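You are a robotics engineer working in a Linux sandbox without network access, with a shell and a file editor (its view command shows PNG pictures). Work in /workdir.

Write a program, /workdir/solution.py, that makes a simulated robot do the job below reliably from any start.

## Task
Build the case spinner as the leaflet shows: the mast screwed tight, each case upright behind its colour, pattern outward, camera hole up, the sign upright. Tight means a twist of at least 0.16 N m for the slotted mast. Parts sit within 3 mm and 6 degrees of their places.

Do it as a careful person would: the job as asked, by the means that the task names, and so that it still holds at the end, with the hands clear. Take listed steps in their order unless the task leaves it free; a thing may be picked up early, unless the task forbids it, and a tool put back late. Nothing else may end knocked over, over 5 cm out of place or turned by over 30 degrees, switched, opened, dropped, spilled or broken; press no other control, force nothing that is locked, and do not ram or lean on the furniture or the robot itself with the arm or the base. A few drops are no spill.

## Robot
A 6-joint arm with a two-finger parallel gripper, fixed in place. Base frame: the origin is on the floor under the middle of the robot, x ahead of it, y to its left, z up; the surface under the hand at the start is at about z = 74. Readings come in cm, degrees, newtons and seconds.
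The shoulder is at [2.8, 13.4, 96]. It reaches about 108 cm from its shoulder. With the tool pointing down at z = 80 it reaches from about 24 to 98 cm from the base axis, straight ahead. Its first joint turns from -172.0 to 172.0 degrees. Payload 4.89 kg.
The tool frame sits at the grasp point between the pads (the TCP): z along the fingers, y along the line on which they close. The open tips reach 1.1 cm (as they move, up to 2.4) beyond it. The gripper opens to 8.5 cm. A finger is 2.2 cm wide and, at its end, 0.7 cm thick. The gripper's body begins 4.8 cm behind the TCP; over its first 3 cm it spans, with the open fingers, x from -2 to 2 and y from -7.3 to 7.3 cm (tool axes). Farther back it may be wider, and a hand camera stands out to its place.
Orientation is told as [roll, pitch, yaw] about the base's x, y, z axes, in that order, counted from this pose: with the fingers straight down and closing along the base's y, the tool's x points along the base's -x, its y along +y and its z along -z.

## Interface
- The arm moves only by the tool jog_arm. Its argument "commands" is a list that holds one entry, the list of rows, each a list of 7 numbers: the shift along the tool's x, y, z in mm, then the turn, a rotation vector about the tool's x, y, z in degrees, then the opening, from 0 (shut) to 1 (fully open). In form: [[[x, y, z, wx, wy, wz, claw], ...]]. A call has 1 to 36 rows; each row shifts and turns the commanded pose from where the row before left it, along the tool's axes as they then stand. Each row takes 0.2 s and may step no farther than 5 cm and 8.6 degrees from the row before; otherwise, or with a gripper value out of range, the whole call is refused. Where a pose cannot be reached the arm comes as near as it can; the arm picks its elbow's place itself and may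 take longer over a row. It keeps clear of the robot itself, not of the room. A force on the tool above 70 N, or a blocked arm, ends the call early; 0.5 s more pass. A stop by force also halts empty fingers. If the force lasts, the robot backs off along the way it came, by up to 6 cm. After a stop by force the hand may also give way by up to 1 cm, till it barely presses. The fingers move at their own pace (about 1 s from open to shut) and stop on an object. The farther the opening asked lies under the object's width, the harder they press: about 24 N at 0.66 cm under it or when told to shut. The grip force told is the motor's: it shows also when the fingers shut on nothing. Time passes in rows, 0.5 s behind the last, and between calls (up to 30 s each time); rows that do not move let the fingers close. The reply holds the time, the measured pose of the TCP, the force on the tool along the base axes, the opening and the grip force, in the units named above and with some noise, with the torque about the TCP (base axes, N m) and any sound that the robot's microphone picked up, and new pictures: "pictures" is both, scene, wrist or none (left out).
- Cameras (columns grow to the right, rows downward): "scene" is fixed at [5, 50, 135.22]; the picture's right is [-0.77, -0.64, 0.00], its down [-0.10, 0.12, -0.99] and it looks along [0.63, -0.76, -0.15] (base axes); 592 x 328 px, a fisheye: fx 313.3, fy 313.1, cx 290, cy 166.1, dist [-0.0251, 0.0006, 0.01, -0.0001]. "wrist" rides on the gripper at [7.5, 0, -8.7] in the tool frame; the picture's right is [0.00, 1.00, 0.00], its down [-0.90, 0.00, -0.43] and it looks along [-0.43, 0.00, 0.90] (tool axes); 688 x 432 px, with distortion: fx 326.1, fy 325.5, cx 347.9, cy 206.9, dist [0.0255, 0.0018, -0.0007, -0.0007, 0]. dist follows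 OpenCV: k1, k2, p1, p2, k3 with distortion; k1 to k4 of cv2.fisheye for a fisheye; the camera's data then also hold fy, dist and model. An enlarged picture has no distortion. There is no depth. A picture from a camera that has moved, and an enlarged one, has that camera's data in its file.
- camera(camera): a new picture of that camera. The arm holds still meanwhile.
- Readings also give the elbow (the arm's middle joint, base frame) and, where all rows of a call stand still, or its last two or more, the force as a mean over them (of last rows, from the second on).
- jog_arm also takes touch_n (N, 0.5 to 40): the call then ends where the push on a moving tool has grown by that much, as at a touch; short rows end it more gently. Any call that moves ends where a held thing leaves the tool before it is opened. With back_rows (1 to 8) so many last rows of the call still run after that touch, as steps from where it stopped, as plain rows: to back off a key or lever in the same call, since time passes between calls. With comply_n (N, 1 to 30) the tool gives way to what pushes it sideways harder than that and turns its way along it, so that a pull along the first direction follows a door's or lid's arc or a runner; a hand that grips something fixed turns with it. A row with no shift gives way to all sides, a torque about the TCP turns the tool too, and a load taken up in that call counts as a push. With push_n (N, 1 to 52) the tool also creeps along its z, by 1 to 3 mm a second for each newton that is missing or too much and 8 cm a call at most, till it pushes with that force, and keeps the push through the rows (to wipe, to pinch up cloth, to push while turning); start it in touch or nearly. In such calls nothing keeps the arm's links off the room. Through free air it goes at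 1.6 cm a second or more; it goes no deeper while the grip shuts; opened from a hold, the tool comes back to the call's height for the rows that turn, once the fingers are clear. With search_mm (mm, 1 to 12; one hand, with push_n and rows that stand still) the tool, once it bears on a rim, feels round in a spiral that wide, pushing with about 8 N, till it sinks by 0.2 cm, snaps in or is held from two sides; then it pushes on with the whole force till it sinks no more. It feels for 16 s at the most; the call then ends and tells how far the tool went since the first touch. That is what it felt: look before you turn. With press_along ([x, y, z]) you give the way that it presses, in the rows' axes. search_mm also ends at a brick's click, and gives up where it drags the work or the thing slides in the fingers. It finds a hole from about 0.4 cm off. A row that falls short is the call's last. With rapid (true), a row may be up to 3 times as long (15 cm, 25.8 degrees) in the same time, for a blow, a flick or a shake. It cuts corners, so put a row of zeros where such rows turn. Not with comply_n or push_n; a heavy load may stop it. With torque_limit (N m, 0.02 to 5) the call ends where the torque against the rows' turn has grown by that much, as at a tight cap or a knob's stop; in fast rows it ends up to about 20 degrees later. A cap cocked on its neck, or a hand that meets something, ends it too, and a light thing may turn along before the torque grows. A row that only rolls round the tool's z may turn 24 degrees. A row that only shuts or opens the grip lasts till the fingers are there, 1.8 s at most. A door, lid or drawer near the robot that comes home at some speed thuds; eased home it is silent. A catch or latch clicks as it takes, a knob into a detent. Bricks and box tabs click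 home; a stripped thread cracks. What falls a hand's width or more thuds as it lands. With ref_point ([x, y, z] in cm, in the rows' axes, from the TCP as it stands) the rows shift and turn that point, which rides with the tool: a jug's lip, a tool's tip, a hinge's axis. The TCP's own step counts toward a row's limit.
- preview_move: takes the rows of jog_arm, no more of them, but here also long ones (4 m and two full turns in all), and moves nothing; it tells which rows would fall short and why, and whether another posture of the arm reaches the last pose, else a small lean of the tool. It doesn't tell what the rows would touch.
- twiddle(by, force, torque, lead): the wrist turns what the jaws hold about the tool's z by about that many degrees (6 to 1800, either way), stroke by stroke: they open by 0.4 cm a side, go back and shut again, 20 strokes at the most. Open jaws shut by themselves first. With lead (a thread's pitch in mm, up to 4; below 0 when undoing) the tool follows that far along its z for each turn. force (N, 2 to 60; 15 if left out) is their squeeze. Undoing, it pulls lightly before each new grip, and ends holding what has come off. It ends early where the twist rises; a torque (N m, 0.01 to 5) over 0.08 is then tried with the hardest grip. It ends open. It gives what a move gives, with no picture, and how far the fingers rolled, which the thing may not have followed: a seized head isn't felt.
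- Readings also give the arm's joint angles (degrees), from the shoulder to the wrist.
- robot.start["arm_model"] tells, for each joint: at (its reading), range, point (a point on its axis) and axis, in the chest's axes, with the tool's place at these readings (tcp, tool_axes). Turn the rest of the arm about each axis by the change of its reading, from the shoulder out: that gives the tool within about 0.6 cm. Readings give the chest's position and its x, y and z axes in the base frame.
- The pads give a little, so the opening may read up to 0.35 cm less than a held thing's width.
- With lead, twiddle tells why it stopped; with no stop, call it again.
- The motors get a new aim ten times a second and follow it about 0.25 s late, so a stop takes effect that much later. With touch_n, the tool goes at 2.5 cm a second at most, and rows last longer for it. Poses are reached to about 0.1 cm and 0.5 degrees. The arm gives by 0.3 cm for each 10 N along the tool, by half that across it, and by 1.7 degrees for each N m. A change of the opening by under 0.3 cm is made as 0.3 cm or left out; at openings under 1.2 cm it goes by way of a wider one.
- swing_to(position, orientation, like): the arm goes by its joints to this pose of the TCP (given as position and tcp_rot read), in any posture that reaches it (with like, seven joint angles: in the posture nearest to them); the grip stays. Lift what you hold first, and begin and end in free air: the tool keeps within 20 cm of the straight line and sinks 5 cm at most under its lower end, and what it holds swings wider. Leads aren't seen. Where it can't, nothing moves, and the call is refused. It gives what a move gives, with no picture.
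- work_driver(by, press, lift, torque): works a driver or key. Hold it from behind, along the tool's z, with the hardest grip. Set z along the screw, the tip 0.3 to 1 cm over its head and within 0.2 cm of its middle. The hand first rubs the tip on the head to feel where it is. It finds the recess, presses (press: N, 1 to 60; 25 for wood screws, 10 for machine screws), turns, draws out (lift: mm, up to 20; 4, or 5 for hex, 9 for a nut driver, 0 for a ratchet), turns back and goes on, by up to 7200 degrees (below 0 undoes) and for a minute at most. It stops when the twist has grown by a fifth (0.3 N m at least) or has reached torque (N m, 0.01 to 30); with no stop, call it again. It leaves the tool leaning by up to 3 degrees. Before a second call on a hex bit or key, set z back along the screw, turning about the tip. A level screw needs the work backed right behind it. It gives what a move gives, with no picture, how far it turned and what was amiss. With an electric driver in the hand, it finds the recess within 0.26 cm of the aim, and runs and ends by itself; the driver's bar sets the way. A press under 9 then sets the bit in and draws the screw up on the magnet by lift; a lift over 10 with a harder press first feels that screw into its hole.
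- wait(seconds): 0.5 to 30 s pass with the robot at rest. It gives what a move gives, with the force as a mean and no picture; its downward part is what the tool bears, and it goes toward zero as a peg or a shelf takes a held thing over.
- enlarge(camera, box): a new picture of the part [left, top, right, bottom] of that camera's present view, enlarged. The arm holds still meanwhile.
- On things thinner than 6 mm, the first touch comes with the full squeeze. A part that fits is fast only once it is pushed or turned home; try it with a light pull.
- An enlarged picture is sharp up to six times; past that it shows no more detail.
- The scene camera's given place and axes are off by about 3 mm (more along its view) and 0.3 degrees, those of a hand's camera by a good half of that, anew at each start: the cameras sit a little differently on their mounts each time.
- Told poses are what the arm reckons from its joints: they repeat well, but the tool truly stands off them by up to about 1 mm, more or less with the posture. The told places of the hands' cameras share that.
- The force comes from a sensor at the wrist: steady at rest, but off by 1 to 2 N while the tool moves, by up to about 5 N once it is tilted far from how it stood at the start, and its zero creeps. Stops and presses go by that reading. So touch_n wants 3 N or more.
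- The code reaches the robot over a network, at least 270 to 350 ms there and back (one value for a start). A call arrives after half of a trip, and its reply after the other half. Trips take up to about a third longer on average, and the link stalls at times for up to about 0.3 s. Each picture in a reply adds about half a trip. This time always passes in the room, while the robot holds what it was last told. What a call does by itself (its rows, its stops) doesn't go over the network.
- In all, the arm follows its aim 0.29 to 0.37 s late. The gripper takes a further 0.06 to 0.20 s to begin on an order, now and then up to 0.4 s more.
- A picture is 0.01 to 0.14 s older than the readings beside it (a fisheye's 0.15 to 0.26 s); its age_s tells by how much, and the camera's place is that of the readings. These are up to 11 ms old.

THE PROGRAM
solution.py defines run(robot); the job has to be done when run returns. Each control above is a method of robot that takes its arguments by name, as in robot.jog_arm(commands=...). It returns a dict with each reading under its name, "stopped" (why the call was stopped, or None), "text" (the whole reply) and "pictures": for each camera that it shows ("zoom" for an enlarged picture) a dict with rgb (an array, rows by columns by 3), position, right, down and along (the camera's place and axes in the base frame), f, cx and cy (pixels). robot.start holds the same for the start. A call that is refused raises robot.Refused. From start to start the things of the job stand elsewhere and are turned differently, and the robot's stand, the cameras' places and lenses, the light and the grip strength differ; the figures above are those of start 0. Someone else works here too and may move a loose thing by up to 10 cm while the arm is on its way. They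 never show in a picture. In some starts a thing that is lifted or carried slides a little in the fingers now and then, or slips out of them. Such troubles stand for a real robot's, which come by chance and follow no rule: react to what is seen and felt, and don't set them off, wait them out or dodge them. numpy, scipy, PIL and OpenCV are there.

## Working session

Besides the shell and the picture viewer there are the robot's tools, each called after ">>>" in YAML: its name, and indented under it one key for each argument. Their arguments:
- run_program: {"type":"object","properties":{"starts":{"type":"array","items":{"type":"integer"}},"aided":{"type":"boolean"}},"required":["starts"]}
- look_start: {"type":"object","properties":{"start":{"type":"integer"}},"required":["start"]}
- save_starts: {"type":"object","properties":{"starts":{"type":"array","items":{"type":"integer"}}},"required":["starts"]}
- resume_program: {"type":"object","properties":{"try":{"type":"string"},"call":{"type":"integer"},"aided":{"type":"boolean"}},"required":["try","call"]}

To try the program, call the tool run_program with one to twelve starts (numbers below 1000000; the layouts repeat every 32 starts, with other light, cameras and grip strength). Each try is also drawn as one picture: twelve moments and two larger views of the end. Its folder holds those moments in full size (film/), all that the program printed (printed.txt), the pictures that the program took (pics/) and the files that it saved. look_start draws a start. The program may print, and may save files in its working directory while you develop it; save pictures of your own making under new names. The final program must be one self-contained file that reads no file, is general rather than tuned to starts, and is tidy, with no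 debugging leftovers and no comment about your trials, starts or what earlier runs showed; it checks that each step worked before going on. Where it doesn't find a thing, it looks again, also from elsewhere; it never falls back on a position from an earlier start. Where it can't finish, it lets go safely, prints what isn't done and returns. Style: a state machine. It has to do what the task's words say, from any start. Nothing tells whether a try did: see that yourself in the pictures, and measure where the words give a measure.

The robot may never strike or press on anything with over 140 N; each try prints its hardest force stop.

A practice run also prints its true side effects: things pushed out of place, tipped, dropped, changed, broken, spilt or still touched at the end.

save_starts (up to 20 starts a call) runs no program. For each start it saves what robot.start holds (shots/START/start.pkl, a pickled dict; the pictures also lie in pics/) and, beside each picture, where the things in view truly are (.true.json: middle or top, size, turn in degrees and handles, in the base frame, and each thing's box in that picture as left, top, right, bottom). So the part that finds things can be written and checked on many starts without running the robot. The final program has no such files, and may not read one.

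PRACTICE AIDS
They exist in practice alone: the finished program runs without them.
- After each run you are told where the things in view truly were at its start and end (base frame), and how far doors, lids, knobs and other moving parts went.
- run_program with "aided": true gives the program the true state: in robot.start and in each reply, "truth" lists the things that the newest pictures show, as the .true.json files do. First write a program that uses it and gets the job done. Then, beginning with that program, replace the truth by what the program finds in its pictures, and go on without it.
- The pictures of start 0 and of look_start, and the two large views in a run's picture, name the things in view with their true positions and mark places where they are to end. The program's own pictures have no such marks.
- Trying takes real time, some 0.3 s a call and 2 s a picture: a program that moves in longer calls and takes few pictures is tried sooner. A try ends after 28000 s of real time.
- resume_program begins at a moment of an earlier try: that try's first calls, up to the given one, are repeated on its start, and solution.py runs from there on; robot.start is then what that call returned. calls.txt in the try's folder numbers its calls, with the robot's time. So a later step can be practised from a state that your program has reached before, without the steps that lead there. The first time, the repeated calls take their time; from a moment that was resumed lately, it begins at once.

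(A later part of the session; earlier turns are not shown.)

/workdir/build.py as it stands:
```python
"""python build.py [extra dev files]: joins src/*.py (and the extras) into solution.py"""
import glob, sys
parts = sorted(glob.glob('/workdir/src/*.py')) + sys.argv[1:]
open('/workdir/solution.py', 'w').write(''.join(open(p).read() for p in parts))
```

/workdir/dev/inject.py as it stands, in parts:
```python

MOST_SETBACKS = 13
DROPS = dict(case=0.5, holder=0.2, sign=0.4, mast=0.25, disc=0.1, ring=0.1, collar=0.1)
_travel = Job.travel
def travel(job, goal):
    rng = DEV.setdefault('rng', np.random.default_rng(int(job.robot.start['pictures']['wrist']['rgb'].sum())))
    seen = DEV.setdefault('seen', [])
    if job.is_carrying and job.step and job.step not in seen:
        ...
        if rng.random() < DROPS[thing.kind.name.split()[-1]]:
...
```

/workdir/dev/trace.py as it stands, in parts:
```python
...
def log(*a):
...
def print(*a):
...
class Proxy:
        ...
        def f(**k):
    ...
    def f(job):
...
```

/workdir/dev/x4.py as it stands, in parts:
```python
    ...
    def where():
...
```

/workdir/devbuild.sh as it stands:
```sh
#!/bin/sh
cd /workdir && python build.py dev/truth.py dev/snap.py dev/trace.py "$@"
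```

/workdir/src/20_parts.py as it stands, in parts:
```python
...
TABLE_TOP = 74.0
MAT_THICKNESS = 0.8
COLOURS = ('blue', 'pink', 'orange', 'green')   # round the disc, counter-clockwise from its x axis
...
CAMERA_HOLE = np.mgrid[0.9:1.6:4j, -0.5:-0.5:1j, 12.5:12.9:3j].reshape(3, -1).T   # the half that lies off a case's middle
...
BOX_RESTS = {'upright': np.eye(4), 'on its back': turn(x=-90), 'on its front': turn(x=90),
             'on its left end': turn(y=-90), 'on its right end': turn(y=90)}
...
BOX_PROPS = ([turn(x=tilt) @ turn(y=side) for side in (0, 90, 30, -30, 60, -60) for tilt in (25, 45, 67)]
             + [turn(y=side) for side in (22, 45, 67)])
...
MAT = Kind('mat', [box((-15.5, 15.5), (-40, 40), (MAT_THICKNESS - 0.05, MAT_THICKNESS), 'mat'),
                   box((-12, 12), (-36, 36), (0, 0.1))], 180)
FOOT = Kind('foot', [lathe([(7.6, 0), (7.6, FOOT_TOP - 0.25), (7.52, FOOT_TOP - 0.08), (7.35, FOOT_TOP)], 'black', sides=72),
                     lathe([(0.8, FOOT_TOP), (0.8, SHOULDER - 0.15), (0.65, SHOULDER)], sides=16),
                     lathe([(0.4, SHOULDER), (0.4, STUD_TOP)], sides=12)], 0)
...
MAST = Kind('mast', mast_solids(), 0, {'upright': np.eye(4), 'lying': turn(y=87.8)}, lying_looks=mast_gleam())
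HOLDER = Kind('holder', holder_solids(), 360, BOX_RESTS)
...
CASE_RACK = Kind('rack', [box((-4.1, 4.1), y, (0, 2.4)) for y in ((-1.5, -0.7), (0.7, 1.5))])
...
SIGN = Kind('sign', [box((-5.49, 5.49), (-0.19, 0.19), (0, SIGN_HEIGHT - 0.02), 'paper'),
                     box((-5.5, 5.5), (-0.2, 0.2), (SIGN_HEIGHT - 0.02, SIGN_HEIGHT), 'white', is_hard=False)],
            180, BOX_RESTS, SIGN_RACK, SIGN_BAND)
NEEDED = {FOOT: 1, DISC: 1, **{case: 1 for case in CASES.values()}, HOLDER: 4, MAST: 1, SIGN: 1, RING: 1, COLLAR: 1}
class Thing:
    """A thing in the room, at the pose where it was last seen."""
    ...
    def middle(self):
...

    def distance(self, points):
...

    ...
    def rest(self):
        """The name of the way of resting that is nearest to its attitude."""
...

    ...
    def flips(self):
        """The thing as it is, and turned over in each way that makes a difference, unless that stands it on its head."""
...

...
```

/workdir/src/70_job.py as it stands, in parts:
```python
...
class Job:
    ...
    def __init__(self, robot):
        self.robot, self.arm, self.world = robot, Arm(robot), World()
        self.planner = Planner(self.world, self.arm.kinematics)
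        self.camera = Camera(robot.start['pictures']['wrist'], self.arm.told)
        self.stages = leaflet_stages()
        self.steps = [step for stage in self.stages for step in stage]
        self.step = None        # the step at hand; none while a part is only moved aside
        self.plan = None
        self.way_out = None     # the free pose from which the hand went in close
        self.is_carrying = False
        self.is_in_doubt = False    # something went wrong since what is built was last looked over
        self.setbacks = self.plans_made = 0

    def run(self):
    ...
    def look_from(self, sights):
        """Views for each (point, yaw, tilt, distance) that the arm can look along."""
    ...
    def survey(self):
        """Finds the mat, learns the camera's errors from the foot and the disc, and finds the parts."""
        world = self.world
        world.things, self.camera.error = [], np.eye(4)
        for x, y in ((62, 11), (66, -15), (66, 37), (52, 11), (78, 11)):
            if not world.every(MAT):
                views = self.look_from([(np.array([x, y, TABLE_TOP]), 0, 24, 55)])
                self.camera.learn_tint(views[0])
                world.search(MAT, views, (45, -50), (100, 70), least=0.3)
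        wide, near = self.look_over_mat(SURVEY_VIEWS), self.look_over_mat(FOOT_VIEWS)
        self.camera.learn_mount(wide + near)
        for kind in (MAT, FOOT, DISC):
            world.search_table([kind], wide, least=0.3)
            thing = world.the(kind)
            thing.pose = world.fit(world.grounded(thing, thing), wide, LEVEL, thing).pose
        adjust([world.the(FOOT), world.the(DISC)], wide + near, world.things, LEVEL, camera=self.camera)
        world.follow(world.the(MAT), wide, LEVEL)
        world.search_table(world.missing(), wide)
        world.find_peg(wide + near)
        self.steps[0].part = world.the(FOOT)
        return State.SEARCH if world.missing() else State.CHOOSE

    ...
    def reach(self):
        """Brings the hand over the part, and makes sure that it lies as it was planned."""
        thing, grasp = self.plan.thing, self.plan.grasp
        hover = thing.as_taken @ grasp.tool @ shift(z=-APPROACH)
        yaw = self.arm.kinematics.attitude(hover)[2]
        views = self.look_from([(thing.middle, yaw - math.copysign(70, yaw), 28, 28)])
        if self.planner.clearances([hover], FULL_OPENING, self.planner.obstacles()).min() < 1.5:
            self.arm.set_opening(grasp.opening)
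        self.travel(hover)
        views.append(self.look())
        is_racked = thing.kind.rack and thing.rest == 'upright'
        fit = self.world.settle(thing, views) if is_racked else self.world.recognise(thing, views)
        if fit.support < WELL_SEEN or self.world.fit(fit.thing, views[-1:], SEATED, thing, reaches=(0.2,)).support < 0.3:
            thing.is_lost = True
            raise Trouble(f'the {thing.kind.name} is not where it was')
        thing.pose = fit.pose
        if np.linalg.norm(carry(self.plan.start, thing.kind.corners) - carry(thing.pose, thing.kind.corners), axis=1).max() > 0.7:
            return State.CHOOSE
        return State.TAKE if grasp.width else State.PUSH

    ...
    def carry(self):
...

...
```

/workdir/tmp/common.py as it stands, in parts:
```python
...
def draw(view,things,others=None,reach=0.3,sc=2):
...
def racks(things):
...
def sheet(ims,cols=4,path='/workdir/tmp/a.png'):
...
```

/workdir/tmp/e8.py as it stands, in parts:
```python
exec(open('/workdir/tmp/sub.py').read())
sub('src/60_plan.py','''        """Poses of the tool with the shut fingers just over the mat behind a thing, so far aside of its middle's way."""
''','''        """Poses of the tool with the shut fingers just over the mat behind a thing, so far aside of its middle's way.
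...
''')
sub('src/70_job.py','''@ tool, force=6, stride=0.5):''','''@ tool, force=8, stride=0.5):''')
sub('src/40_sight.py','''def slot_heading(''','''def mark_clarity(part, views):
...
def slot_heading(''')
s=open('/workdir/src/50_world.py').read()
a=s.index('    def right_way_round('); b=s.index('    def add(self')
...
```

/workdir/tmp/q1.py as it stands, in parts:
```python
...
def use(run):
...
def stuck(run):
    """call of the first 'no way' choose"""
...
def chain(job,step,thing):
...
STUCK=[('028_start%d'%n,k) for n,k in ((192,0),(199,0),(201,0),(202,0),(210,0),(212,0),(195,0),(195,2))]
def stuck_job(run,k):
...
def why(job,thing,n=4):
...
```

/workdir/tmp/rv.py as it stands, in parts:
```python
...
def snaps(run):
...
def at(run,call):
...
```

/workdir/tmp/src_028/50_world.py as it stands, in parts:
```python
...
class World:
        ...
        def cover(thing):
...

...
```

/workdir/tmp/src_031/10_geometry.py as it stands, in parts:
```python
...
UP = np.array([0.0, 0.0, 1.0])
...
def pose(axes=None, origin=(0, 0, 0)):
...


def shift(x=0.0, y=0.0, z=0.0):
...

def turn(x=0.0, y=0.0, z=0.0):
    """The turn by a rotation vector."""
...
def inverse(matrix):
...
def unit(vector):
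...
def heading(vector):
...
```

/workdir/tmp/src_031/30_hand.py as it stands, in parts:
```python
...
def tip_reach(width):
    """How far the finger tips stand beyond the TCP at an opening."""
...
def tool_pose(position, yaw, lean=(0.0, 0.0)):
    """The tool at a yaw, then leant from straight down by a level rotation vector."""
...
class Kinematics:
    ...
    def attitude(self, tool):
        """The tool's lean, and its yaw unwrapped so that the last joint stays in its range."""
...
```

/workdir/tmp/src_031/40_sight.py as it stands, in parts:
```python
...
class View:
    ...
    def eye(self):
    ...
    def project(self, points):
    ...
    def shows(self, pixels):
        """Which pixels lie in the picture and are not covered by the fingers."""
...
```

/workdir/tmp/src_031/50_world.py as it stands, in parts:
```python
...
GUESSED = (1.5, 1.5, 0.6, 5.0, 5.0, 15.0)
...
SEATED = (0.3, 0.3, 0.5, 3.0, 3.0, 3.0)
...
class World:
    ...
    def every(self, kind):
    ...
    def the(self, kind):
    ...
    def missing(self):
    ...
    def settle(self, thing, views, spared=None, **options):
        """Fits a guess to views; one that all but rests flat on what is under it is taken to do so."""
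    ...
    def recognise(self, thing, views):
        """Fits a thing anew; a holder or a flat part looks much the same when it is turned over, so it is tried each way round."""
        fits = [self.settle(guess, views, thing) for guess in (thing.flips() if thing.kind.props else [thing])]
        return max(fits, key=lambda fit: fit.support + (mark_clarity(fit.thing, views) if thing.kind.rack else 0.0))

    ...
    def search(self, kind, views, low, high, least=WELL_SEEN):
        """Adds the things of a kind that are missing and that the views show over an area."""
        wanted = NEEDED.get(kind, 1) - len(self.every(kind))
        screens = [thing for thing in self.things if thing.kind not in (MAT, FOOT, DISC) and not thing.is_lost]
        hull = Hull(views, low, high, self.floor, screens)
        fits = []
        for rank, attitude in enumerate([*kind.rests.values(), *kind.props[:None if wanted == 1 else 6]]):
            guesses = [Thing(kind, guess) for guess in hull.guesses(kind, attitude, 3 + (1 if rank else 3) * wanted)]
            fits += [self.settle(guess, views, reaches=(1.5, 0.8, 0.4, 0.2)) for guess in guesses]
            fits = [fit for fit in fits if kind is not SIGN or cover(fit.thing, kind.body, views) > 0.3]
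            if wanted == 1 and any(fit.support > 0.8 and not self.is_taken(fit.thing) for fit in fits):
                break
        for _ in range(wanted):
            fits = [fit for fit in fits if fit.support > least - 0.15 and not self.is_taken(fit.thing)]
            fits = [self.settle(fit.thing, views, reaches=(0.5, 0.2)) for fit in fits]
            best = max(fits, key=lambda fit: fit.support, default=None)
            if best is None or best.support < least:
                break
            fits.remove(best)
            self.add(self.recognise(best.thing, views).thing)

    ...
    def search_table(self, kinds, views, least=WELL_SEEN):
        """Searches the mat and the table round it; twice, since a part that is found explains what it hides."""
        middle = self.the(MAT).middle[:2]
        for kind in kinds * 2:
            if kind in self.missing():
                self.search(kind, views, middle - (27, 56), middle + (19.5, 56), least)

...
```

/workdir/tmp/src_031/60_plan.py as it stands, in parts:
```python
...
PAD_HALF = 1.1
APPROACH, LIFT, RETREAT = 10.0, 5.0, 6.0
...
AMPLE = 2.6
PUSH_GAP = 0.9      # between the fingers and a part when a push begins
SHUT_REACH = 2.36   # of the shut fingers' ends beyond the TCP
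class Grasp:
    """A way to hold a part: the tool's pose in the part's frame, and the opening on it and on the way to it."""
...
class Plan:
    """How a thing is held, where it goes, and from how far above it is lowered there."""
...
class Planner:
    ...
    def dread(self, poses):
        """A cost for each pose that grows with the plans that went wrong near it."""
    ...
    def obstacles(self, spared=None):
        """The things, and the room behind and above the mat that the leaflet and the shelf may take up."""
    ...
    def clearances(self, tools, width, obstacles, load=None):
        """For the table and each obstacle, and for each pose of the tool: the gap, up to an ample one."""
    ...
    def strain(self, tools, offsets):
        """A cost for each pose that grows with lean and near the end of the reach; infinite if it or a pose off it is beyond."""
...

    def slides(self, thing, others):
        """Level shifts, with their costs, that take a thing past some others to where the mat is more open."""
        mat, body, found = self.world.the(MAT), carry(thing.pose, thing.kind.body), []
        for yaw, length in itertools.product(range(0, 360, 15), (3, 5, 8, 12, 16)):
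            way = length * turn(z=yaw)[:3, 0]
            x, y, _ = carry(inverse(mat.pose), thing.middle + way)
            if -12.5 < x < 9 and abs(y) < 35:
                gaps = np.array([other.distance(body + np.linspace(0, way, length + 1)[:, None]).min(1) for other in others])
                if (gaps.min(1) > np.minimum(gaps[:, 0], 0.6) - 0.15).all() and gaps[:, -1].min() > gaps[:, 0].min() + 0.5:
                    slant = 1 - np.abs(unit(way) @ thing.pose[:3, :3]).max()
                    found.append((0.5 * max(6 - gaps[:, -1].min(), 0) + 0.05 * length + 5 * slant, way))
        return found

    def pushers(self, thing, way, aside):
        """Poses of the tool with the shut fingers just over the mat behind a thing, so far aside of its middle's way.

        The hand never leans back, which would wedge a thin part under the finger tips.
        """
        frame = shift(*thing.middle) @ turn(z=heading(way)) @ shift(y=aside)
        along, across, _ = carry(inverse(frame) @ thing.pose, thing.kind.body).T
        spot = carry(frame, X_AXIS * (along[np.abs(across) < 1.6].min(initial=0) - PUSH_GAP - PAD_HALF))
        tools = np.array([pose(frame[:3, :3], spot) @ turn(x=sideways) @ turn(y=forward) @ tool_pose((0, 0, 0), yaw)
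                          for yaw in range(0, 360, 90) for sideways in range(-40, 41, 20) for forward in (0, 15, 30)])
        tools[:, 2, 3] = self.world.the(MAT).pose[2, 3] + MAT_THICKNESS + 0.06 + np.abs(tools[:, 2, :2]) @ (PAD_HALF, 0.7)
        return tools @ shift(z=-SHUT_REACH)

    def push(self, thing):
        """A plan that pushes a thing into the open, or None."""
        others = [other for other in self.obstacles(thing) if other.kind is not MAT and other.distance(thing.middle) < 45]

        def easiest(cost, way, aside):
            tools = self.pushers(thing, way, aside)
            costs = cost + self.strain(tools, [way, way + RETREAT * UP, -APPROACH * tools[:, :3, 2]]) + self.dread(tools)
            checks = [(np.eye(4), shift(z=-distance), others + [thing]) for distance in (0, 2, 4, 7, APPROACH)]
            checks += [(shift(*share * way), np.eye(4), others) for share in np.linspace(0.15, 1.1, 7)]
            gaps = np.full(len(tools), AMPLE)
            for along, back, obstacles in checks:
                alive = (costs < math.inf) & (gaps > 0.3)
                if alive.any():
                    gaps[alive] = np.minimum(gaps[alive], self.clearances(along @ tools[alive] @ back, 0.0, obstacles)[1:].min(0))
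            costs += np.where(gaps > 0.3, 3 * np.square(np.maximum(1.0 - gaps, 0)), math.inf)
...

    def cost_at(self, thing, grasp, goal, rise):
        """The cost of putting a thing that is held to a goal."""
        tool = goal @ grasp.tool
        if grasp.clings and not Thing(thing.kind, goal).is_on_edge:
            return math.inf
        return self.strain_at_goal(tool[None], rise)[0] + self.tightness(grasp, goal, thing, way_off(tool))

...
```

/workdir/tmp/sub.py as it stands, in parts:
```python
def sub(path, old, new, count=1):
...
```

View /workdir/tmp/a.png

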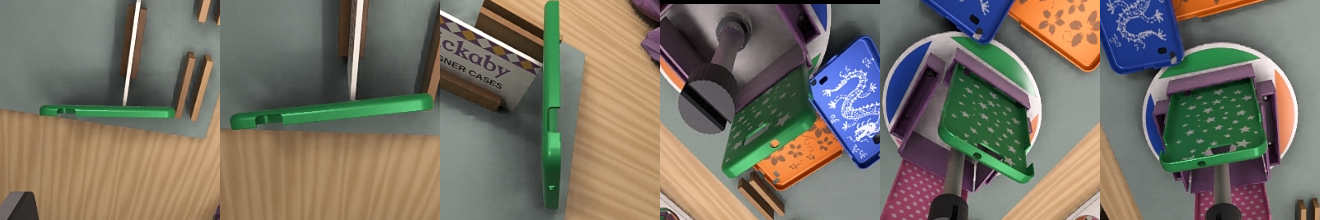

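```bash
cd /workdir && python - <<'E'
import sys; sys.path.insert(0,'/workdir/tmp')
from sub import sub
J='src/70_job.py'
sub(J,'''        self.setbacks = self.plans_made = 0
''','''        self.strays = set()     # kinds of parts that had to be searched for, and may face any way since
        self.setbacks = self.plans_made = 0
''')
sub(J,'''        world = self.world
        for thing in [thing for thing in world.things if thing.is_lost]:
''','''        world = self.world
        self.strays.update(world.missing())
        for thing in [thing for thing in world.things if thing.is_lost]:
''')
sub(J,'''        views = self.look_from([(thing.middle, yaw - math.copysign(70, yaw), 28, 28)])
''','''        is_racked = thing.kind.rack and thing.rest == 'upright' and thing.kind not in self.strays
        faces = (-1, 1) if thing.kind.rack and not is_racked and abs(thing.pose[2, 1]) < 0.7 else ()
        views = self.look_from([(thing.middle, heading(side * thing.pose[:3, 1]), 50, 27) for side in faces]
                               + [(thing.middle, yaw - math.copysign(70, yaw), 28, 28)])
''')
sub(J,'''        is_racked = thing.kind.rack and thing.rest == 'upright'
        fit = self.world.settle''','''        fit = self.world.settle''')
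E
grep -n "def restore" -A14 dev/snap.py | cut -c1-200; ./devbuild.sh dev/inject.py; cat > tmp/w1.py <<'E'
exec(open('/workdir/tmp/q1.py').read())
from PIL import Image
ims=[]
for n,k in ((389,0),(409,0),(392,0),(400,0)):
    run=f'035_start{n}'; job,step,thing=stuck_job(run,k); foot=job.world.the(FOOT)
    print(n,thing.kind.name,thing.rest,(thing.middle-foot.pose[:3,3]).round(1),'axes z',thing.pose[2,:3].round(2)); why(job,thing,3)
    c=[s['call'] for s in snaps(run) if s['tag']=='look' and s['call']>stuck(run)[k]][:3]
    for c in c[::2]:
        _,v=at(run,c); im=draw(v,[thing],[t for t in job.world.things if not t.is_lost],sc=1); p=v.project(thing.middle).astype(int)
        ims.append(np.pad(im,((300,300),(300,300),(0,0)))[p[1]+180:p[1]+420,p[0]+180:p[0]+420])
run='035_start404'; use(run); 
l=[x for x in open(f'/workdir/runs/{run}/log.txt')]; i=[k for k,x in enumerate(l) if 'DROP mast' in x][0]
c=int([x for x in l[i:] if x.startswith('SEARCH')][0].split('call=')[1].split()[0])
for c in [s['call'] for s in snaps(run) if s['tag']=='look' and s['call']>c][5:7]:
    _,v=at(run,c); p=v.project(np.array([79.4,22,79])).astype(int); ims.append(np.pad(draw(v,[],[],sc=1),((300,300),(300,300),(0,0)))[p[1]+180:p[1]+420,p[0]+180:p[0]+420])
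sheet(ims,5)
E
OMP_NUM_THREADS=1 python tmp/w1.py
```

```text
13:def restore(job, s):
14-    T = job.world.things; T[:] = [Thing(KINDS[k], p) for k, p, _, _ in s['things']]
15-    for t, (_, _, b, lost) in zip(T, s['things']): t.base, t.is_lost = (None if b is None else T[b]), lost
16-    for st, i in zip(job.steps, s['parts']): st.part = None if i is None else T[i]
17-    job.camera.mount, job.camera.error, job.camera.tint = s['cam']
18-    job.is_carrying, job.way_out, job.step = s['carrying'], s['way_out'], None if s['step'] is None else job.steps[s['step']]
19-    if s['plan']:
20-        g = Grasp.__new__(Grasp); vars(g).update({'clings': False} | s['plan'][1]); job.plan = Plan(T[s['plan'][0]], g, *s['plan'][2:])
21-    job.arm.aim, job.arm.offset, job.arm.opening = s['arm']
389 holder on its front [-3.2 -1.9  5.2] axes z [-0.03  0.57 -0.82]
  reachable 92
    -0.49 disc 6.0 [-3.1, 2.2, 3.0] [-10.0, -60.0, -79.0]
    -0.49 disc 6.0 [-3.1, 2.2, 3.0] [-10.0, -60.0, 101.0]
    -0.53 holder 1.9 [-3.6, 0.0, 0.0] [-16.0, 31.0, -59.0]
409 holder on its front [11.9  1.   1.4] axes z [-0.01  0.73 -0.68]
  reachable 60
    -0.82 disc 1.9 [-4.2, 0.0, 0.2] [54.0, -29.0, -61.0]
    -0.82 disc 1.9 [-4.2, 0.0, 0.2] [54.0, -29.0, -61.0]
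    -1.03 mast 1.9 [-0.2, 0.0, -0.3] [23.0, -43.0, -75.0]
392 sign on its back [  6.5 -21.7   1. ] axes z [ 0.01 -0.95  0.3 ]
  reachable 52
    -0.7 rack 6.0 [-0.1, -2.1, 3.0] [-21.0, 14.0, -81.0]
    -0.7 rack 6.0 [-0.1, -2.1, 3.0] [-21.0, 14.0, 99.0]
    -0.71 rack 6.0 [0.1, -2.1, 3.0] [19.0, 19.0, -87.0]
400 sign on its back [18.6  5.5 -0.6] axes z [-0. -1. -0.]
  reachable 0
```

View /workdir/tmp/a.png

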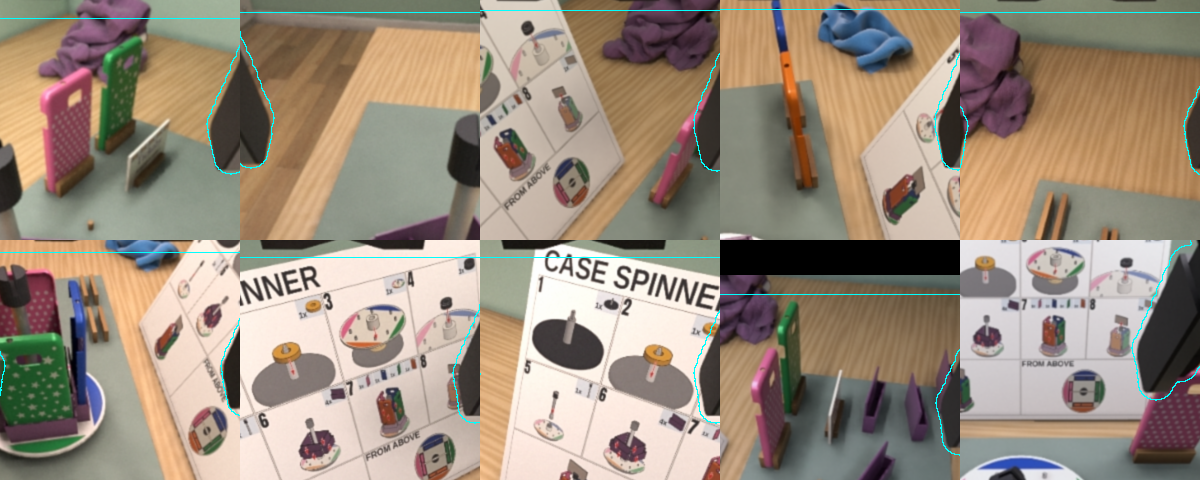

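```bash
cd /workdir && cat >> tmp/q1.py <<'E'
def cut(run,c,point,things=(),half=110):
    job,v=at(run,c); im=draw(v,list(things),[t for t in job.world.things if not t.is_lost],sc=1); h,w=im.shape[:2]
    p=(np.array([w,h])-v.project(np.array(point,float))).astype(int)
    return np.pad(im,((500,500),(500,500),(0,0)))[p[1]+500-half:p[1]+500+half,p[0]+500-half:p[0]+500+half]
def looks_after(run,c): return [s['call'] for s in snaps(run) if s['tag']=='look' and s['call']>c]
def drop_call(run,name,k=0):
    l=open(f'/workdir/runs/{run}/log.txt').readlines(); i=[j for j,x in enumerate(l) if f'{name} slipped' in x][k]
    return int([x for x in l[i:] if x.startswith('SEARCH')][0].split('call=')[1].split()[0])
E
cat > tmp/w1.py <<'E'
exec(open('/workdir/tmp/q1.py').read())
ims=[]
for n,k in ((389,0),(409,0),(392,0)):
    run=f'035_start{n}'; job,step,thing=stuck_job(run,k)
    ims+=[cut(run,c,thing.middle,[thing]) for c in looks_after(run,stuck(run)[k])[:3:2]]
for n,name,p,sl in ((400,'sign',(78.8,1.4,80),np.s_[:2]),(404,'mast',(79.4,23.3,79.8),np.s_[5:7])):
    run=f'035_start{n}'; use(run); ims+=[cut(run,c,p) for c in looks_after(run,drop_call(run,name))[sl]]
sheet(ims,5)
E
OMP_NUM_THREADS=1 python tmp/w1.py; sed -n 28,62p src/20_parts.py; grep -n "BOX_PROPS =" -B3 -A3 src/20_parts.py; grep -n "^MAST = " -A2 src/20_parts.py
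```

```text
    """The shape of a sort of part, the turn about z that leaves it as it was, and the ways it can rest.

    A flat part also has a rack to stand in, and a mark: points that lack its paint and so tell which way round it is.
    """

    def __init__(self, name, solids, period=360, rests=None, rack=None, mark=None, lying_looks=None):
        self.name, self.solids, self.period, self.rack, self.mark = name, solids, period, rack, mark
        self.lying_looks = lying_looks or solids
        self.corners = np.vstack([solid.points for solid in solids])
        self.centre = (self.corners.max(0) + self.corners.min(0)) / 2
        self.half = self.corners.max(0) - self.centre
        self.radius = np.linalg.norm(self.corners - self.centre, axis=1).max()
        self.body = np.unique(np.vstack([s.lattice(max(0.6, s.radius / 8)) for s in solids if s.is_hard]), axis=0)
        self.rests = {name: self.grounded(attitude) for name, attitude in (rests or {'upright': np.eye(4)}).items()}
        self.props = [self.grounded(attitude) for attitude in BOX_PROPS if rests is BOX_RESTS]

    def looks(self, where):
        """The solids that the camera sees at a pose."""
        return self.solids if abs(where[2, 2]) > 0.7 else self.lying_looks

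    def grounded(self, attitude):
        """The pose with this attitude that has the middle over the origin and the lowest point at z = 0."""
        middle = carry(attitude, self.centre)
        return shift(-middle[0], -middle[1], -carry(attitude, self.corners)[:, 2].min()) @ attitude


def disc_solids():
    solids = [lathe([(9.49, 0), (9.49, DISC_PLATE - 0.03)], sides=24),
              lathe([(9.51, DISC_PLATE - 0.03), (9.51, DISC_PLATE - 0.01)], 'white', sides=72, is_hard=False),
              lathe([(1.7, DISC_PLATE), (1.7, DISC_HEIGHT)], sides=16)]
    arc = np.linspace(-1, 1, 17) * math.acos(7.1 / 9.12)
    field = [(9.12 * math.cos(a), 9.12 * math.sin(a), z) for a in arc for z in (DISC_PLATE - 0.01, DISC_PLATE)]
    peg = box((-0.3, 0.3), (-0.3, 0.3), (DISC_PLATE, DISC_PLATE + PEG_HEIGHT)).points
    for side, colour in enumerate(COLOURS):
        solids.append(Solid(carry(turn(z=90 * side), field), colour, is_hard=False))
20-BOX_RESTS = {'upright': np.eye(4), 'on its back': turn(x=-90), 'on its front': turn(x=90),
21-             'on its left end': turn(y=-90), 'on its right end': turn(y=90)}
22-# The attitudes in which a box may lean on something, the commonest first:
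23:BOX_PROPS = ([turn(x=tilt) @ turn(y=side) for side in (0, 90, 30, -30, 60, -60) for tilt in (25, 45, 67)]
24-             + [turn(y=side) for side in (22, 45, 67)])
25-
26-
114:MAST = Kind('mast', mast_solids(), 0, {'upright': np.eye(4), 'lying': turn(y=87.8)}, lying_looks=mast_gleam())
115-HOLDER = Kind('holder', holder_solids(), 360, BOX_RESTS)
116-MAST_PEG = Kind('peg', [lathe([(0.33, 0), (0.33, 1.0)], 'wood', sides=16)], 0)
```

View /workdir/tmp/a.png

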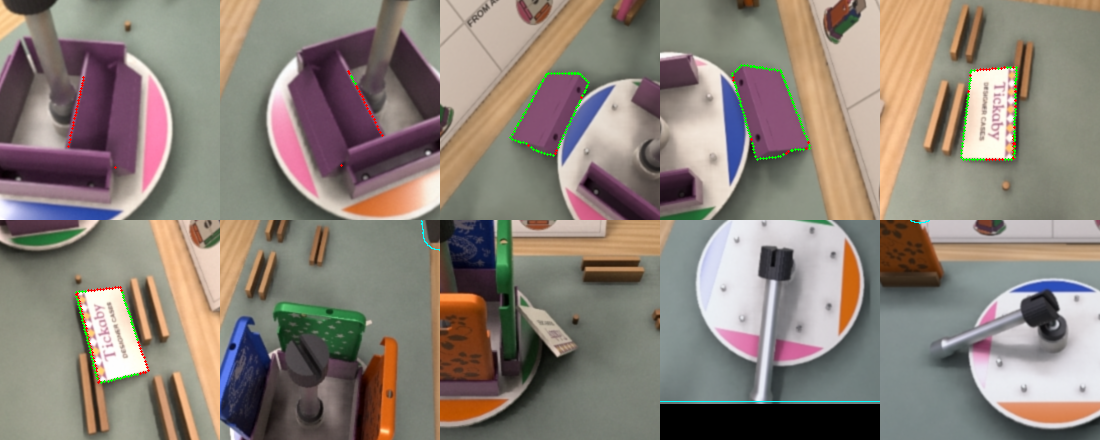

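```bash
cd /workdir && sed -n '/^class Hull/,/^def cover/p' src/40_sight.py | cut -c1-170; sed -n 172,181p src/20_parts.py; cat > tmp/w3.py <<'E'
exec(open('/workdir/tmp/q1.py').read())
for n in (409,392):
    job,step,thing=stuck_job(f'035_start{n}',0); P=job.planner
    others=[o for o in P.obstacles(thing) if o.kind is not MAT and o.distance(thing.middle)<45]
    print(n,[(round(c,1),w[:2].round().tolist()) for c,w in sorted(P.slides(thing,others),key=lambda x:x[0])[:6]], [(o.kind.name,round(o.distance(carry(thing.pose,thing.kind.body)).min(),1)) for o in others if o.distance(carry(thing.pose,thing.kind.body)).min()<3])
E
OMP_NUM_THREADS=1 python tmp/w3.py
```

```text
class Hull:
    """How well the views agree that a paint fills the space over an area of the table."""
    PITCH = 0.5

    def __init__(self, views, low, high, floor, screens):
        self.views, self.layers = views, {}
        self.open = [view.clear.astype(np.float32) for view in views]
        for (view, mask), thing in itertools.product(zip(views, self.open), screens):
            for solid in thing.kind.solids:
                corners = carry(thing.pose, solid.points)
                if carry(inverse(view.eye), corners)[:, 2].min() > 2:
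                    cv2.fillConvexPoly(mask, cv2.convexHull(view.project(corners).round().astype(np.int32)), 0)
        x, y = np.mgrid[low[0]:high[0]:self.PITCH, low[1]:high[1]:self.PITCH]
        self.ground = np.stack([x, y, floor(x, y)], -1)

    def layer(self, paint, height):
        key = paint, round(height, 1)
        if key not in self.layers:
            total, count = 0.0, 0.0
            for view, mask in zip(self.views, self.open):
                pixels = view.project(self.ground + height * UP)
                shown = sample(mask, pixels)
                total, count = total + shown * sample(view.paint(paint), pixels), count + shown
            self.layers[key] = ((total / np.maximum(count, 1)) ** 2).astype(np.float32)
        return self.layers[key]

    def scores(self, kind, placed):
        """For each spot: how well the part, placed over it like this, fills the hull and ends where that ends."""
        painted = [solid for solid in kind.looks(placed) if solid.paint]
        heights = carry(placed, np.vstack([solid.points for solid in painted]))[:, 2]
        low, high = heights.min(), heights.max()
        levels = [high - 0.1] if high - low < 1.3 else np.linspace(low + 0.4, high - 0.15, min(5, 2 + int((high - low) / 3)))
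        size = math.ceil((kind.radius + 1.5) / self.PITCH)
        x, y = np.mgrid[-size:size + 1, -size:size + 1] * self.PITCH
        total, count = 0.0, 0
        for level in levels:
            spots = carry(inverse(placed), np.stack([x, y, 0 * x + level], -1))
            paints = np.full(x.shape, None)
            for solid in painted:
                paints[(spots @ solid.planes[:, :3].T + solid.planes[:, 3]).max(-1) < 0.18] = solid.paint
            for paint in set(paints.flat) - {None}:
                inside = (paints == paint).astype(np.uint8)
                rim = cv2.dilate(inside, np.ones((7, 7), np.uint8)) - cv2.dilate(inside, np.ones((3, 3), np.uint8))
                weight = 0.3 if paint == 'metal' else 1.0
                template = weight * (inside / inside.sum() - 0.8 * rim / rim.sum())
                total = total + cv2.filter2D(self.layer(paint, level), -1, template, borderType=cv2.BORDER_CONSTANT)
                count += weight
        return total / count

    def guesses(self, kind, attitude, most):
        """The likeliest poses of a part that rests with a given attitude."""
        found = []
        for yaw in np.arange(0, max(kind.period, 1) if attitude[2, 2] == 1 else 360, min(15.0, 90 / kind.radius)):
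            scores = self.scores(kind, turn(z=yaw) @ attitude)
            is_peak = (scores >= cv2.dilate(scores, np.ones((9, 9), np.uint8))) & (scores > 0.15)
            found += [(score, yaw, spot) for score, spot in zip(scores[is_peak], self.ground[is_peak])]
        kept = []
        for score, yaw, spot in sorted(found, key=lambda guess: -guess[0]):
            if len(kept) < most and not any(abs(wrap(yaw - y)) < 50 and math.dist(spot, s) < 3.5 for y, s in kept):
                kept.append((yaw, spot))
        return [shift(*spot) @ turn(z=yaw) @ attitude for yaw, spot in kept]


def cover(thing, points, views):
    def levelled(self, pivot):
        """The same thing, tilted about a point to lie exactly as its way of resting has it."""
        if self.kind is MAST and self.rest == 'lying':
            axis = self.pose[:3, 2]
            now, meant = axis, carry(turn(z=heading(axis)), MAST.rests['lying'][:3, 2])
        else:
            now, meant = self.pose[:3, :3] @ self.kind.rests[self.rest][2, :3], UP
        tilt = turn(*unit(np.cross(now, meant)) * angle_between(now, meant))
        return Thing(self.kind, shift(*pivot) @ tilt @ shift(*-pivot) @ self.pose)
409 [] [('foot', np.float64(2.2)), ('disc', np.float64(-0.0))]
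392 [] [('rack', np.float64(0.3)), ('rack', np.float64(1.0)), ('rack', np.float64(0.1)), ('peg', np.float64(2.3))]
```

```bash
cd /workdir && python - <<'E'
import sys; sys.path.insert(0,'/workdir/tmp')
from sub import sub
P='src/60_plan.py'; s=open(P).read()
a=s.index('    def slides(self'); b=s.index('    def cost_at(self')
s=s[:a]+'''    def slides(self, thing, others):
        """Level shifts over the mat, the cheaper the more they take a thing into the open; it may scrape along the racks."""
        body, here, found = carry(thing.pose, thing.kind.body), thing.middle - self.world.the(MAT).middle, []
        is_movable = np.array([other.kind in NEEDED for other in others])
        for yaw, length in itertools.product(range(0, 360, 15), (3, 5, 8, 12, 16)):
            way = length * turn(z=yaw)[:3, 0]
            x, y, _ = here + way
            if min(-12.5, here[0]) < x < max(9, here[0] + 0.1) and abs(y) < max(35, abs(here[1])):
                gaps = np.array([other.distance(body + np.linspace(0, way, length + 1)[:, None]).min(1) for other in others])
                scrapes = np.maximum(np.minimum(gaps[:, 0], 0.6) - 0.15 - gaps.min(1), 0)
                room, slant = gaps[:, -1].min(), 1 - np.abs(unit(way) @ thing.pose[:3, :3]).max()
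                if not scrapes[is_movable].any():
                    found.append((0.5 * max(6 - room, 0) + 3 * (room < 0.5) + 5 * scrapes.sum() + 0.05 * length + 5 * slant, way))
        return found

    def pushers(self, thing, way, aside):
        """Poses of the tool with the shut fingers behind a thing, so far aside of its middle's way; just over the mat or higher.

        The hand never leans back, which would wedge a thin part under the finger tips.
        """
        frame = shift(*thing.middle[:2], self.world.the(MAT).pose[2, 3] + MAT_THICKNESS) @ turn(z=heading(way)) @ shift(y=aside)
        along, across, up = carry(inverse(frame) @ thing.pose, thing.kind.body).T
        tools = []
        for height in (0.06, 1.9, 3.8):
            lane = along[(np.abs(across) < 1.6) & (up > 1.3 * height)]
            for yaw, sideways, forward in itertools.product(range(0, 360, 90), range(-40, 41, 20), (0, 15, 30)) if len(lane) else ():
                tool = turn(x=sideways) @ turn(y=forward) @ tool_pose((0, 0, 0), yaw)
                tools.append(shift(lane.min() - PUSH_GAP - PAD_HALF, 0, height + np.abs(tool[2, :2]) @ (PAD_HALF, 0.7)) @ tool)
        return frame @ np.reshape(tools, (-1, 4, 4)) @ shift(z=-SHUT_REACH)

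    def push(self, thing):
        """A plan that pushes a thing into the open, or None."""
        others = [other for other in self.obstacles(thing) if other.kind is not MAT and other.distance(thing.middle) < 45]

        def easiest(cost, way, tools):
            costs = cost + self.strain(tools, [way, way + RETREAT * UP, -APPROACH * tools[:, :3, 2]]) + self.dread(tools)
            costs += 0.3 * (carry(shift(z=-TABLE_TOP), tools[:, :3, 3] + SHUT_REACH * tools[:, :3, 2])[:, 2] - MAT_THICKNESS)
            checks = [(np.eye(4), shift(z=-distance), others + [thing]) for distance in (0, 2, 4, 7, APPROACH)]
            checks += [(shift(*share * way), np.eye(4), others) for share in np.linspace(0.15, 1.1, 7)]
            gaps = np.full(len(tools), AMPLE)
            for along, back, obstacles in checks:
                alive = (costs < math.inf) & (gaps > 0.3)
                if alive.any():
                    gaps[alive] = np.minimum(gaps[alive], self.clearances(along @ tools[alive] @ back, 0.0, obstacles)[1:].min(0))
            costs += np.where(gaps > 0.3, 3 * np.square(np.maximum(1.0 - gaps, 0)), math.inf)
            tool = inverse(thing.pose) @ tools[costs.argmin()]
            grasp = Grasp(carry(tool, tip_reach(0) * UP), tool[:3, 2], tool[:3, 1], 0.0, 0.0, 0.0, can_build=False)
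            return Plan(thing, grasp, shift(*way) @ thing.pose, 0.0, costs.min())

        options = sorted(((cost + 0.12 * abs(aside) * np.linalg.norm(way), way, aside)
                          for cost, way in self.slides(thing, others) for aside in (0, -1.8, 1.8)), key=lambda option: option[0])
        options = ((cost, way, self.pushers(thing, way, aside)) for cost, way, aside in options)
        plans = (easiest(cost, way, tools) for cost, way, tools in options if len(tools))
        return min(itertools.islice((plan for plan in plans if plan.cost < math.inf), 6), key=lambda plan: plan.cost, default=None)

'''+s[b:]
s=s.replace("costs += 0.3 * (carry(shift(z=-TABLE_TOP), tools[:, :3, 3] + SHUT_REACH * tools[:, :3, 2])[:, 2] - MAT_THICKNESS)","costs += 0.3 * (tools[:, 2, 3] - TABLE_TOP)")
open(P,'w').write(s)
K='src/20_parts.py'
sub(K,"rack=None, mark=None, lying_looks=None):","props=(), rack=None, mark=None, lying_looks=None):")
sub(K,"for attitude in BOX_PROPS if rests is BOX_RESTS]","for attitude in props]")
sub(K,"and the ways it can rest.","and the ways it can rest or be propped up.")
sub(K,"'lying': turn(y=87.8)}, lying_looks","'lying': turn(y=87.8)}, [turn(y=tilt) for tilt in (70, 105, 50)],\n            lying_looks")
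s=open(K).read(); s=s.replace("360, BOX_RESTS","360, BOX_RESTS, BOX_PROPS").replace("180, BOX_RESTS,","180, BOX_RESTS, BOX_PROPS,"); open(K,'w').write(s)
sub('src/50_world.py',"(thing.flips() if thing.kind.props else [thing])","(thing.flips() if thing.kind.rests.keys() == BOX_RESTS.keys() else [thing])")
sub('src/50_world.py',"middle + (19.5, 56), least)","middle + (16.5, 56), least)")
sub('src/50_world.py',"            fits = [fit for fit in fits if kind is not SIGN or cover(fit.thing, kind.body, views) > 0.3]\n","            fits = [fit for fit in fits if fit.thing.middle[0] < high[0] + 1\n                    and (kind is not SIGN or cover(fit.thing, kind.body, views) > 0.3)]\n")
E
grep -n "BOX_RESTS\|BOX_PROPS" src/*.py | cut -c1-200; ./devbuild.sh dev/inject.py; cat > tmp/w3.py <<'E'
exec(open('/workdir/tmp/q1.py').read())
for run,k in [('035_start409',0),('035_start392',0),('035_start389',0)]+STUCK:
    job,step,thing=stuck_job(run,k); t0=time.time(); p=job.planner.push(thing)
    print(run[-3:],thing.kind.name,thing.rest,p and (round(float(p.cost),1),(p.goal-thing.pose)[:2,3].round().tolist(),round(float((thing.pose@p.grasp.tool)[2,3]),1),job.arm.kinematics.attitude(thing.pose@p.grasp.tool).round().tolist()),round(time.time()-t0,1),flush=True)
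E
cat > tmp/w4.py <<'E'
exec(open('/workdir/tmp/q1.py').read())
def again(run,name,kind,sl):
    use(run); C=looks_after(run,drop_call(run,name))[sl]; job,_=at(run,C[0]); V=[at(run,c)[1] for c in C]; W=job.world
    for t in W.things:
        if t.kind is kind: t.is_lost=True
    t0=time.time(); W.search_table([kind],V); t=(W.every(kind) or [None])[0]
    print(run,C,t and (t.middle.round(1),t.pose[2,:3].round(2),t.rest,round(W.fit(t,V,SEATED).support,2)),round(time.time()-t0),flush=True)
    return job,t
if __name__=='__main__':
  for sl in (np.s_[5:8],np.s_[8:15]):
    job,t=again('035_start404','mast',MAST,sl)
    if t: chain(job,job.steps[4],t)
  for sl in (np.s_[:2],np.s_[2:5],np.s_[5:12]): job,t=again('035_start400','sign',SIGN,sl)
E
(OMP_NUM_THREADS=1 timeout 550 python tmp/w3.py > tmp/o7.txt 2>&1 & OMP_NUM_THREADS=1 timeout 550 python tmp/w4.py > tmp/o8.txt 2>&1; wait); cut -c1-200 tmp/o7.txt tmp/o8.txt
```

```text
src/20_parts.py:20:BOX_RESTS = {'upright': np.eye(4), 'on its back': turn(x=-90), 'on its front': turn(x=90),
src/20_parts.py:23:BOX_PROPS = ([turn(x=tilt) @ turn(y=side) for side in (0, 90, 30, -30, 60, -60) for tilt in (25, 45, 67)]
src/20_parts.py:116:HOLDER = Kind('holder', holder_solids(), 360, BOX_RESTS, BOX_PROPS)
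src/20_parts.py:120:CASES = {colour: Kind(colour + ' case', case_solids(colour), 360, BOX_RESTS, BOX_PROPS, CASE_RACK, CAMERA_HOLE) for colour in COLOURS}
src/20_parts.py:123:            180, BOX_RESTS, BOX_PROPS, SIGN_RACK, SIGN_BAND)
src/50_world.py:128:        fits = [self.settle(guess, views, thing) for guess in (thing.flips() if thing.kind.rests.keys() == BOX_RESTS.keys() else [thing])]
409 holder on its front (7.1, [0.0, 8.0], 79.0, [0.0, 0.0, -0.0]) 2.8
392 sign on its back (8.1, [0.0, 3.0], 77.2, [-0.0, -0.0, -0.0]) 1.3
389 holder on its front None 4.3
192 sign on its back (10.3, [-1.0, 3.0], 77.5, [-20.0, 15.0, 18.0]) 2.5
199 pink case on its front (4.0, [-14.0, 8.0], 77.4, [-17.0, 10.0, 60.0]) 3.0
201 holder on its front None 2.9
202 green case on its front (9.3, [-1.0, -3.0], 79.0, [-0.0, -0.0, 75.0]) 2.9
210 holder on its front None 3.8
212 pink case on its left end (4.6, [-15.0, -4.0], 81.2, [-19.0, -5.0, 105.0]) 3.4
195 green case on its front (6.8, [-2.0, -8.0], 77.5, [20.0, 15.0, -18.0]) 3.0
195 sign on its back (4.0, [-2.0, 8.0], 77.2, [0.0, 0.0, 15.0]) 1.6
035_start404 [187, 189, 191] (array([79.6, 23.4, 79.8]), array([-0.87, -0.03,  0.5 ]), 'lying', np.float64(0.64)) 3
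final c=1.1 lying [ 60.   2. -90.] -> upright [80. 16. 81.] [-0.  0.  0.] tcp [ 0.   0.  14.9] 3.2 5.6 0.0s
035_start404 [193, 195, 197, 199, 201, 203, 205] (array([79.6, 23.4, 79.8]), array([-0.86, -0.03,  0.5 ]), 'lying', np.float64(0.65)) 4
final c=1.1 lying [ 60.   2. -90.] -> upright [80. 16. 81.] [-0.  0.  0.] tcp [ 0.   0.  14.9] 3.2 5.6 0.0s
035_start400 [559, 561] (array([57.5, 12.1, 79.1]), array([-0.96, -0.28,  0.07]), 'on its right end', np.float64(0.51)) 10
035_start400 [563, 565, 567] (array([ 92.9, -18.3,  77.1]), array([-0.  , -0.63, -0.78]), 'on its back', np.float64(0.73)) 12
035_start400 [569, 571, 573, 575, 577, 579, 581] None 32
```

```bash
cd /workdir && python - <<'E'
import sys; sys.path.insert(0,'/workdir/tmp')
from sub import sub
W='src/50_world.py'
sub(W,"if fit.thing.middle[0] < high[0] + 1\n                    and (kind is not SIGN or cover(fit.thing, kind.body, views) > 0.3)]","if fit.thing.middle[0] < leaflet and (kind is not SIGN or cover(fit.thing, kind.body, views) > 0.3)]")
sub(W,"        fits = []\n        for rank,","        fits, leaflet = [], min((mat.middle[0] + 17 for mat in self.every(MAT)), default=math.inf)\n        for rank,")
sub(W,'''"""Adds the things of a kind that are missing and that the views show over an area."""''','''"""Adds the things of a kind that are missing and that the views show over an area, short of the leaflet."""''')
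sub(W,"        fits = [self.settle(guess, views, thing) for guess in (thing.flips() if thing.kind.rests.keys() == BOX_RESTS.keys() else [thing])]\n","        guesses = thing.flips() if thing.kind is HOLDER or thing.kind.rack else [thing]\n        fits = [self.settle(guess, views, thing) for guess in guesses]\n")
sub('src/20_parts.py',"BOX_PROPS, CASE_RACK, CAMERA_HOLE) for colour in COLOURS}","BOX_PROPS, CASE_RACK, CAMERA_HOLE)\n         for colour in COLOURS}")
E
./devbuild.sh dev/inject.py
cat > tmp/w5.py <<'E'
exec(open('/workdir/tmp/q1.py').read())
run='035_start400'; use(run); C=looks_after(run,drop_call(run,'sign'))[:12]; job,_=at(run,C[0]); V=[at(run,c)[1] for c in C]; W=job.world
W.the(SIGN) if W.every(SIGN) else None
for t in W.things:
    if t.kind is SIGN: t.is_lost=True
p=np.array([78.8,1.4,80]); U=[v for v in V[:5] if v.shows(v.project(p))]; F=[]
for yaw,tilt,side in itertools.product((-50,-33,-15,130,147,165),(20,35),(-60,-30,0,30,60,90)):
    g=Thing(SIGN,shift(*p)@turn(z=yaw)@turn(x=tilt)@turn(y=side)@shift(*-SIGN.centre)); f=W.fit(g,U,GUESSED,reaches=(1.5,.8,.4,.2)); F.append((f.support,yaw,tilt,side,f.thing))
F.sort(key=lambda x:-x[0])
for s,y,t,sd,th in F[:3]: print(round(s,2),y,t,sd,th.middle.round(1),th.pose[2,:3].round(2),round(cover(th,SIGN.body,U),2),[round(float(cover(th,SIGN.body,[v])),2) for v in V])
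th=F[0][4]; sheet([cut(run,c,p,[th]) for c in C[:5]],5)
E
OMP_NUM_THREADS=1 python tmp/w5.py
```

```text
0.27 165 35 -60 [78.6  2.1 79.9] [0.61 0.61 0.5 ] 0.48 [0.08, 0.49, 0.78, 0.79, 0.36, 0.11, 0.03, 1.0, 1.0, 1.0, 0.05, 0.11]
0.25 165 20 -60 [79.1  1.5 80. ] [0.73 0.46 0.5 ] 0.52 [0.04, 0.51, 0.83, 0.89, 0.48, 0.15, 0.04, 1.0, 1.0, 1.0, 0.06, 0.05]
0.24 -33 35 90 [79.8  1.4 78.4] [-0.81  0.59  0.02] 0.56 [0.25, 0.48, 0.93, 0.96, 0.31, 0.2, 0.17, 1.0, 1.0, 0.25, 0.03, 0.1]
```

View /workdir/tmp/a.png

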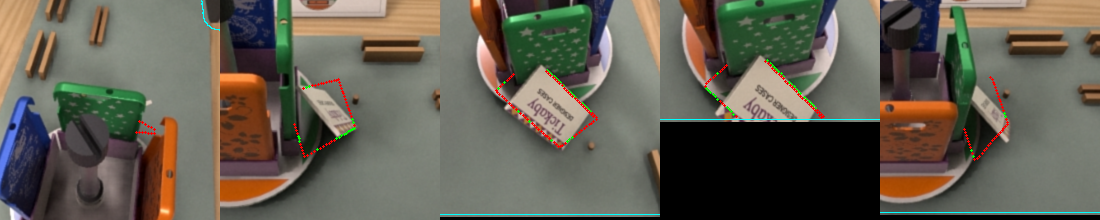

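```bash
cd /workdir && sed -i 's/^MOST_SETBACKS = 13/MOST_SETBACKS = 12/; s/^DROPS = .*/DROPS = dict(case=0.35, holder=0.25, sign=0.5, mast=0.25, disc=0.1, ring=0.1, collar=0.1)/' dev/inject.py && ./devbuild.sh dev/inject.py && python -c "import solution"
```

```text
(no output)
```

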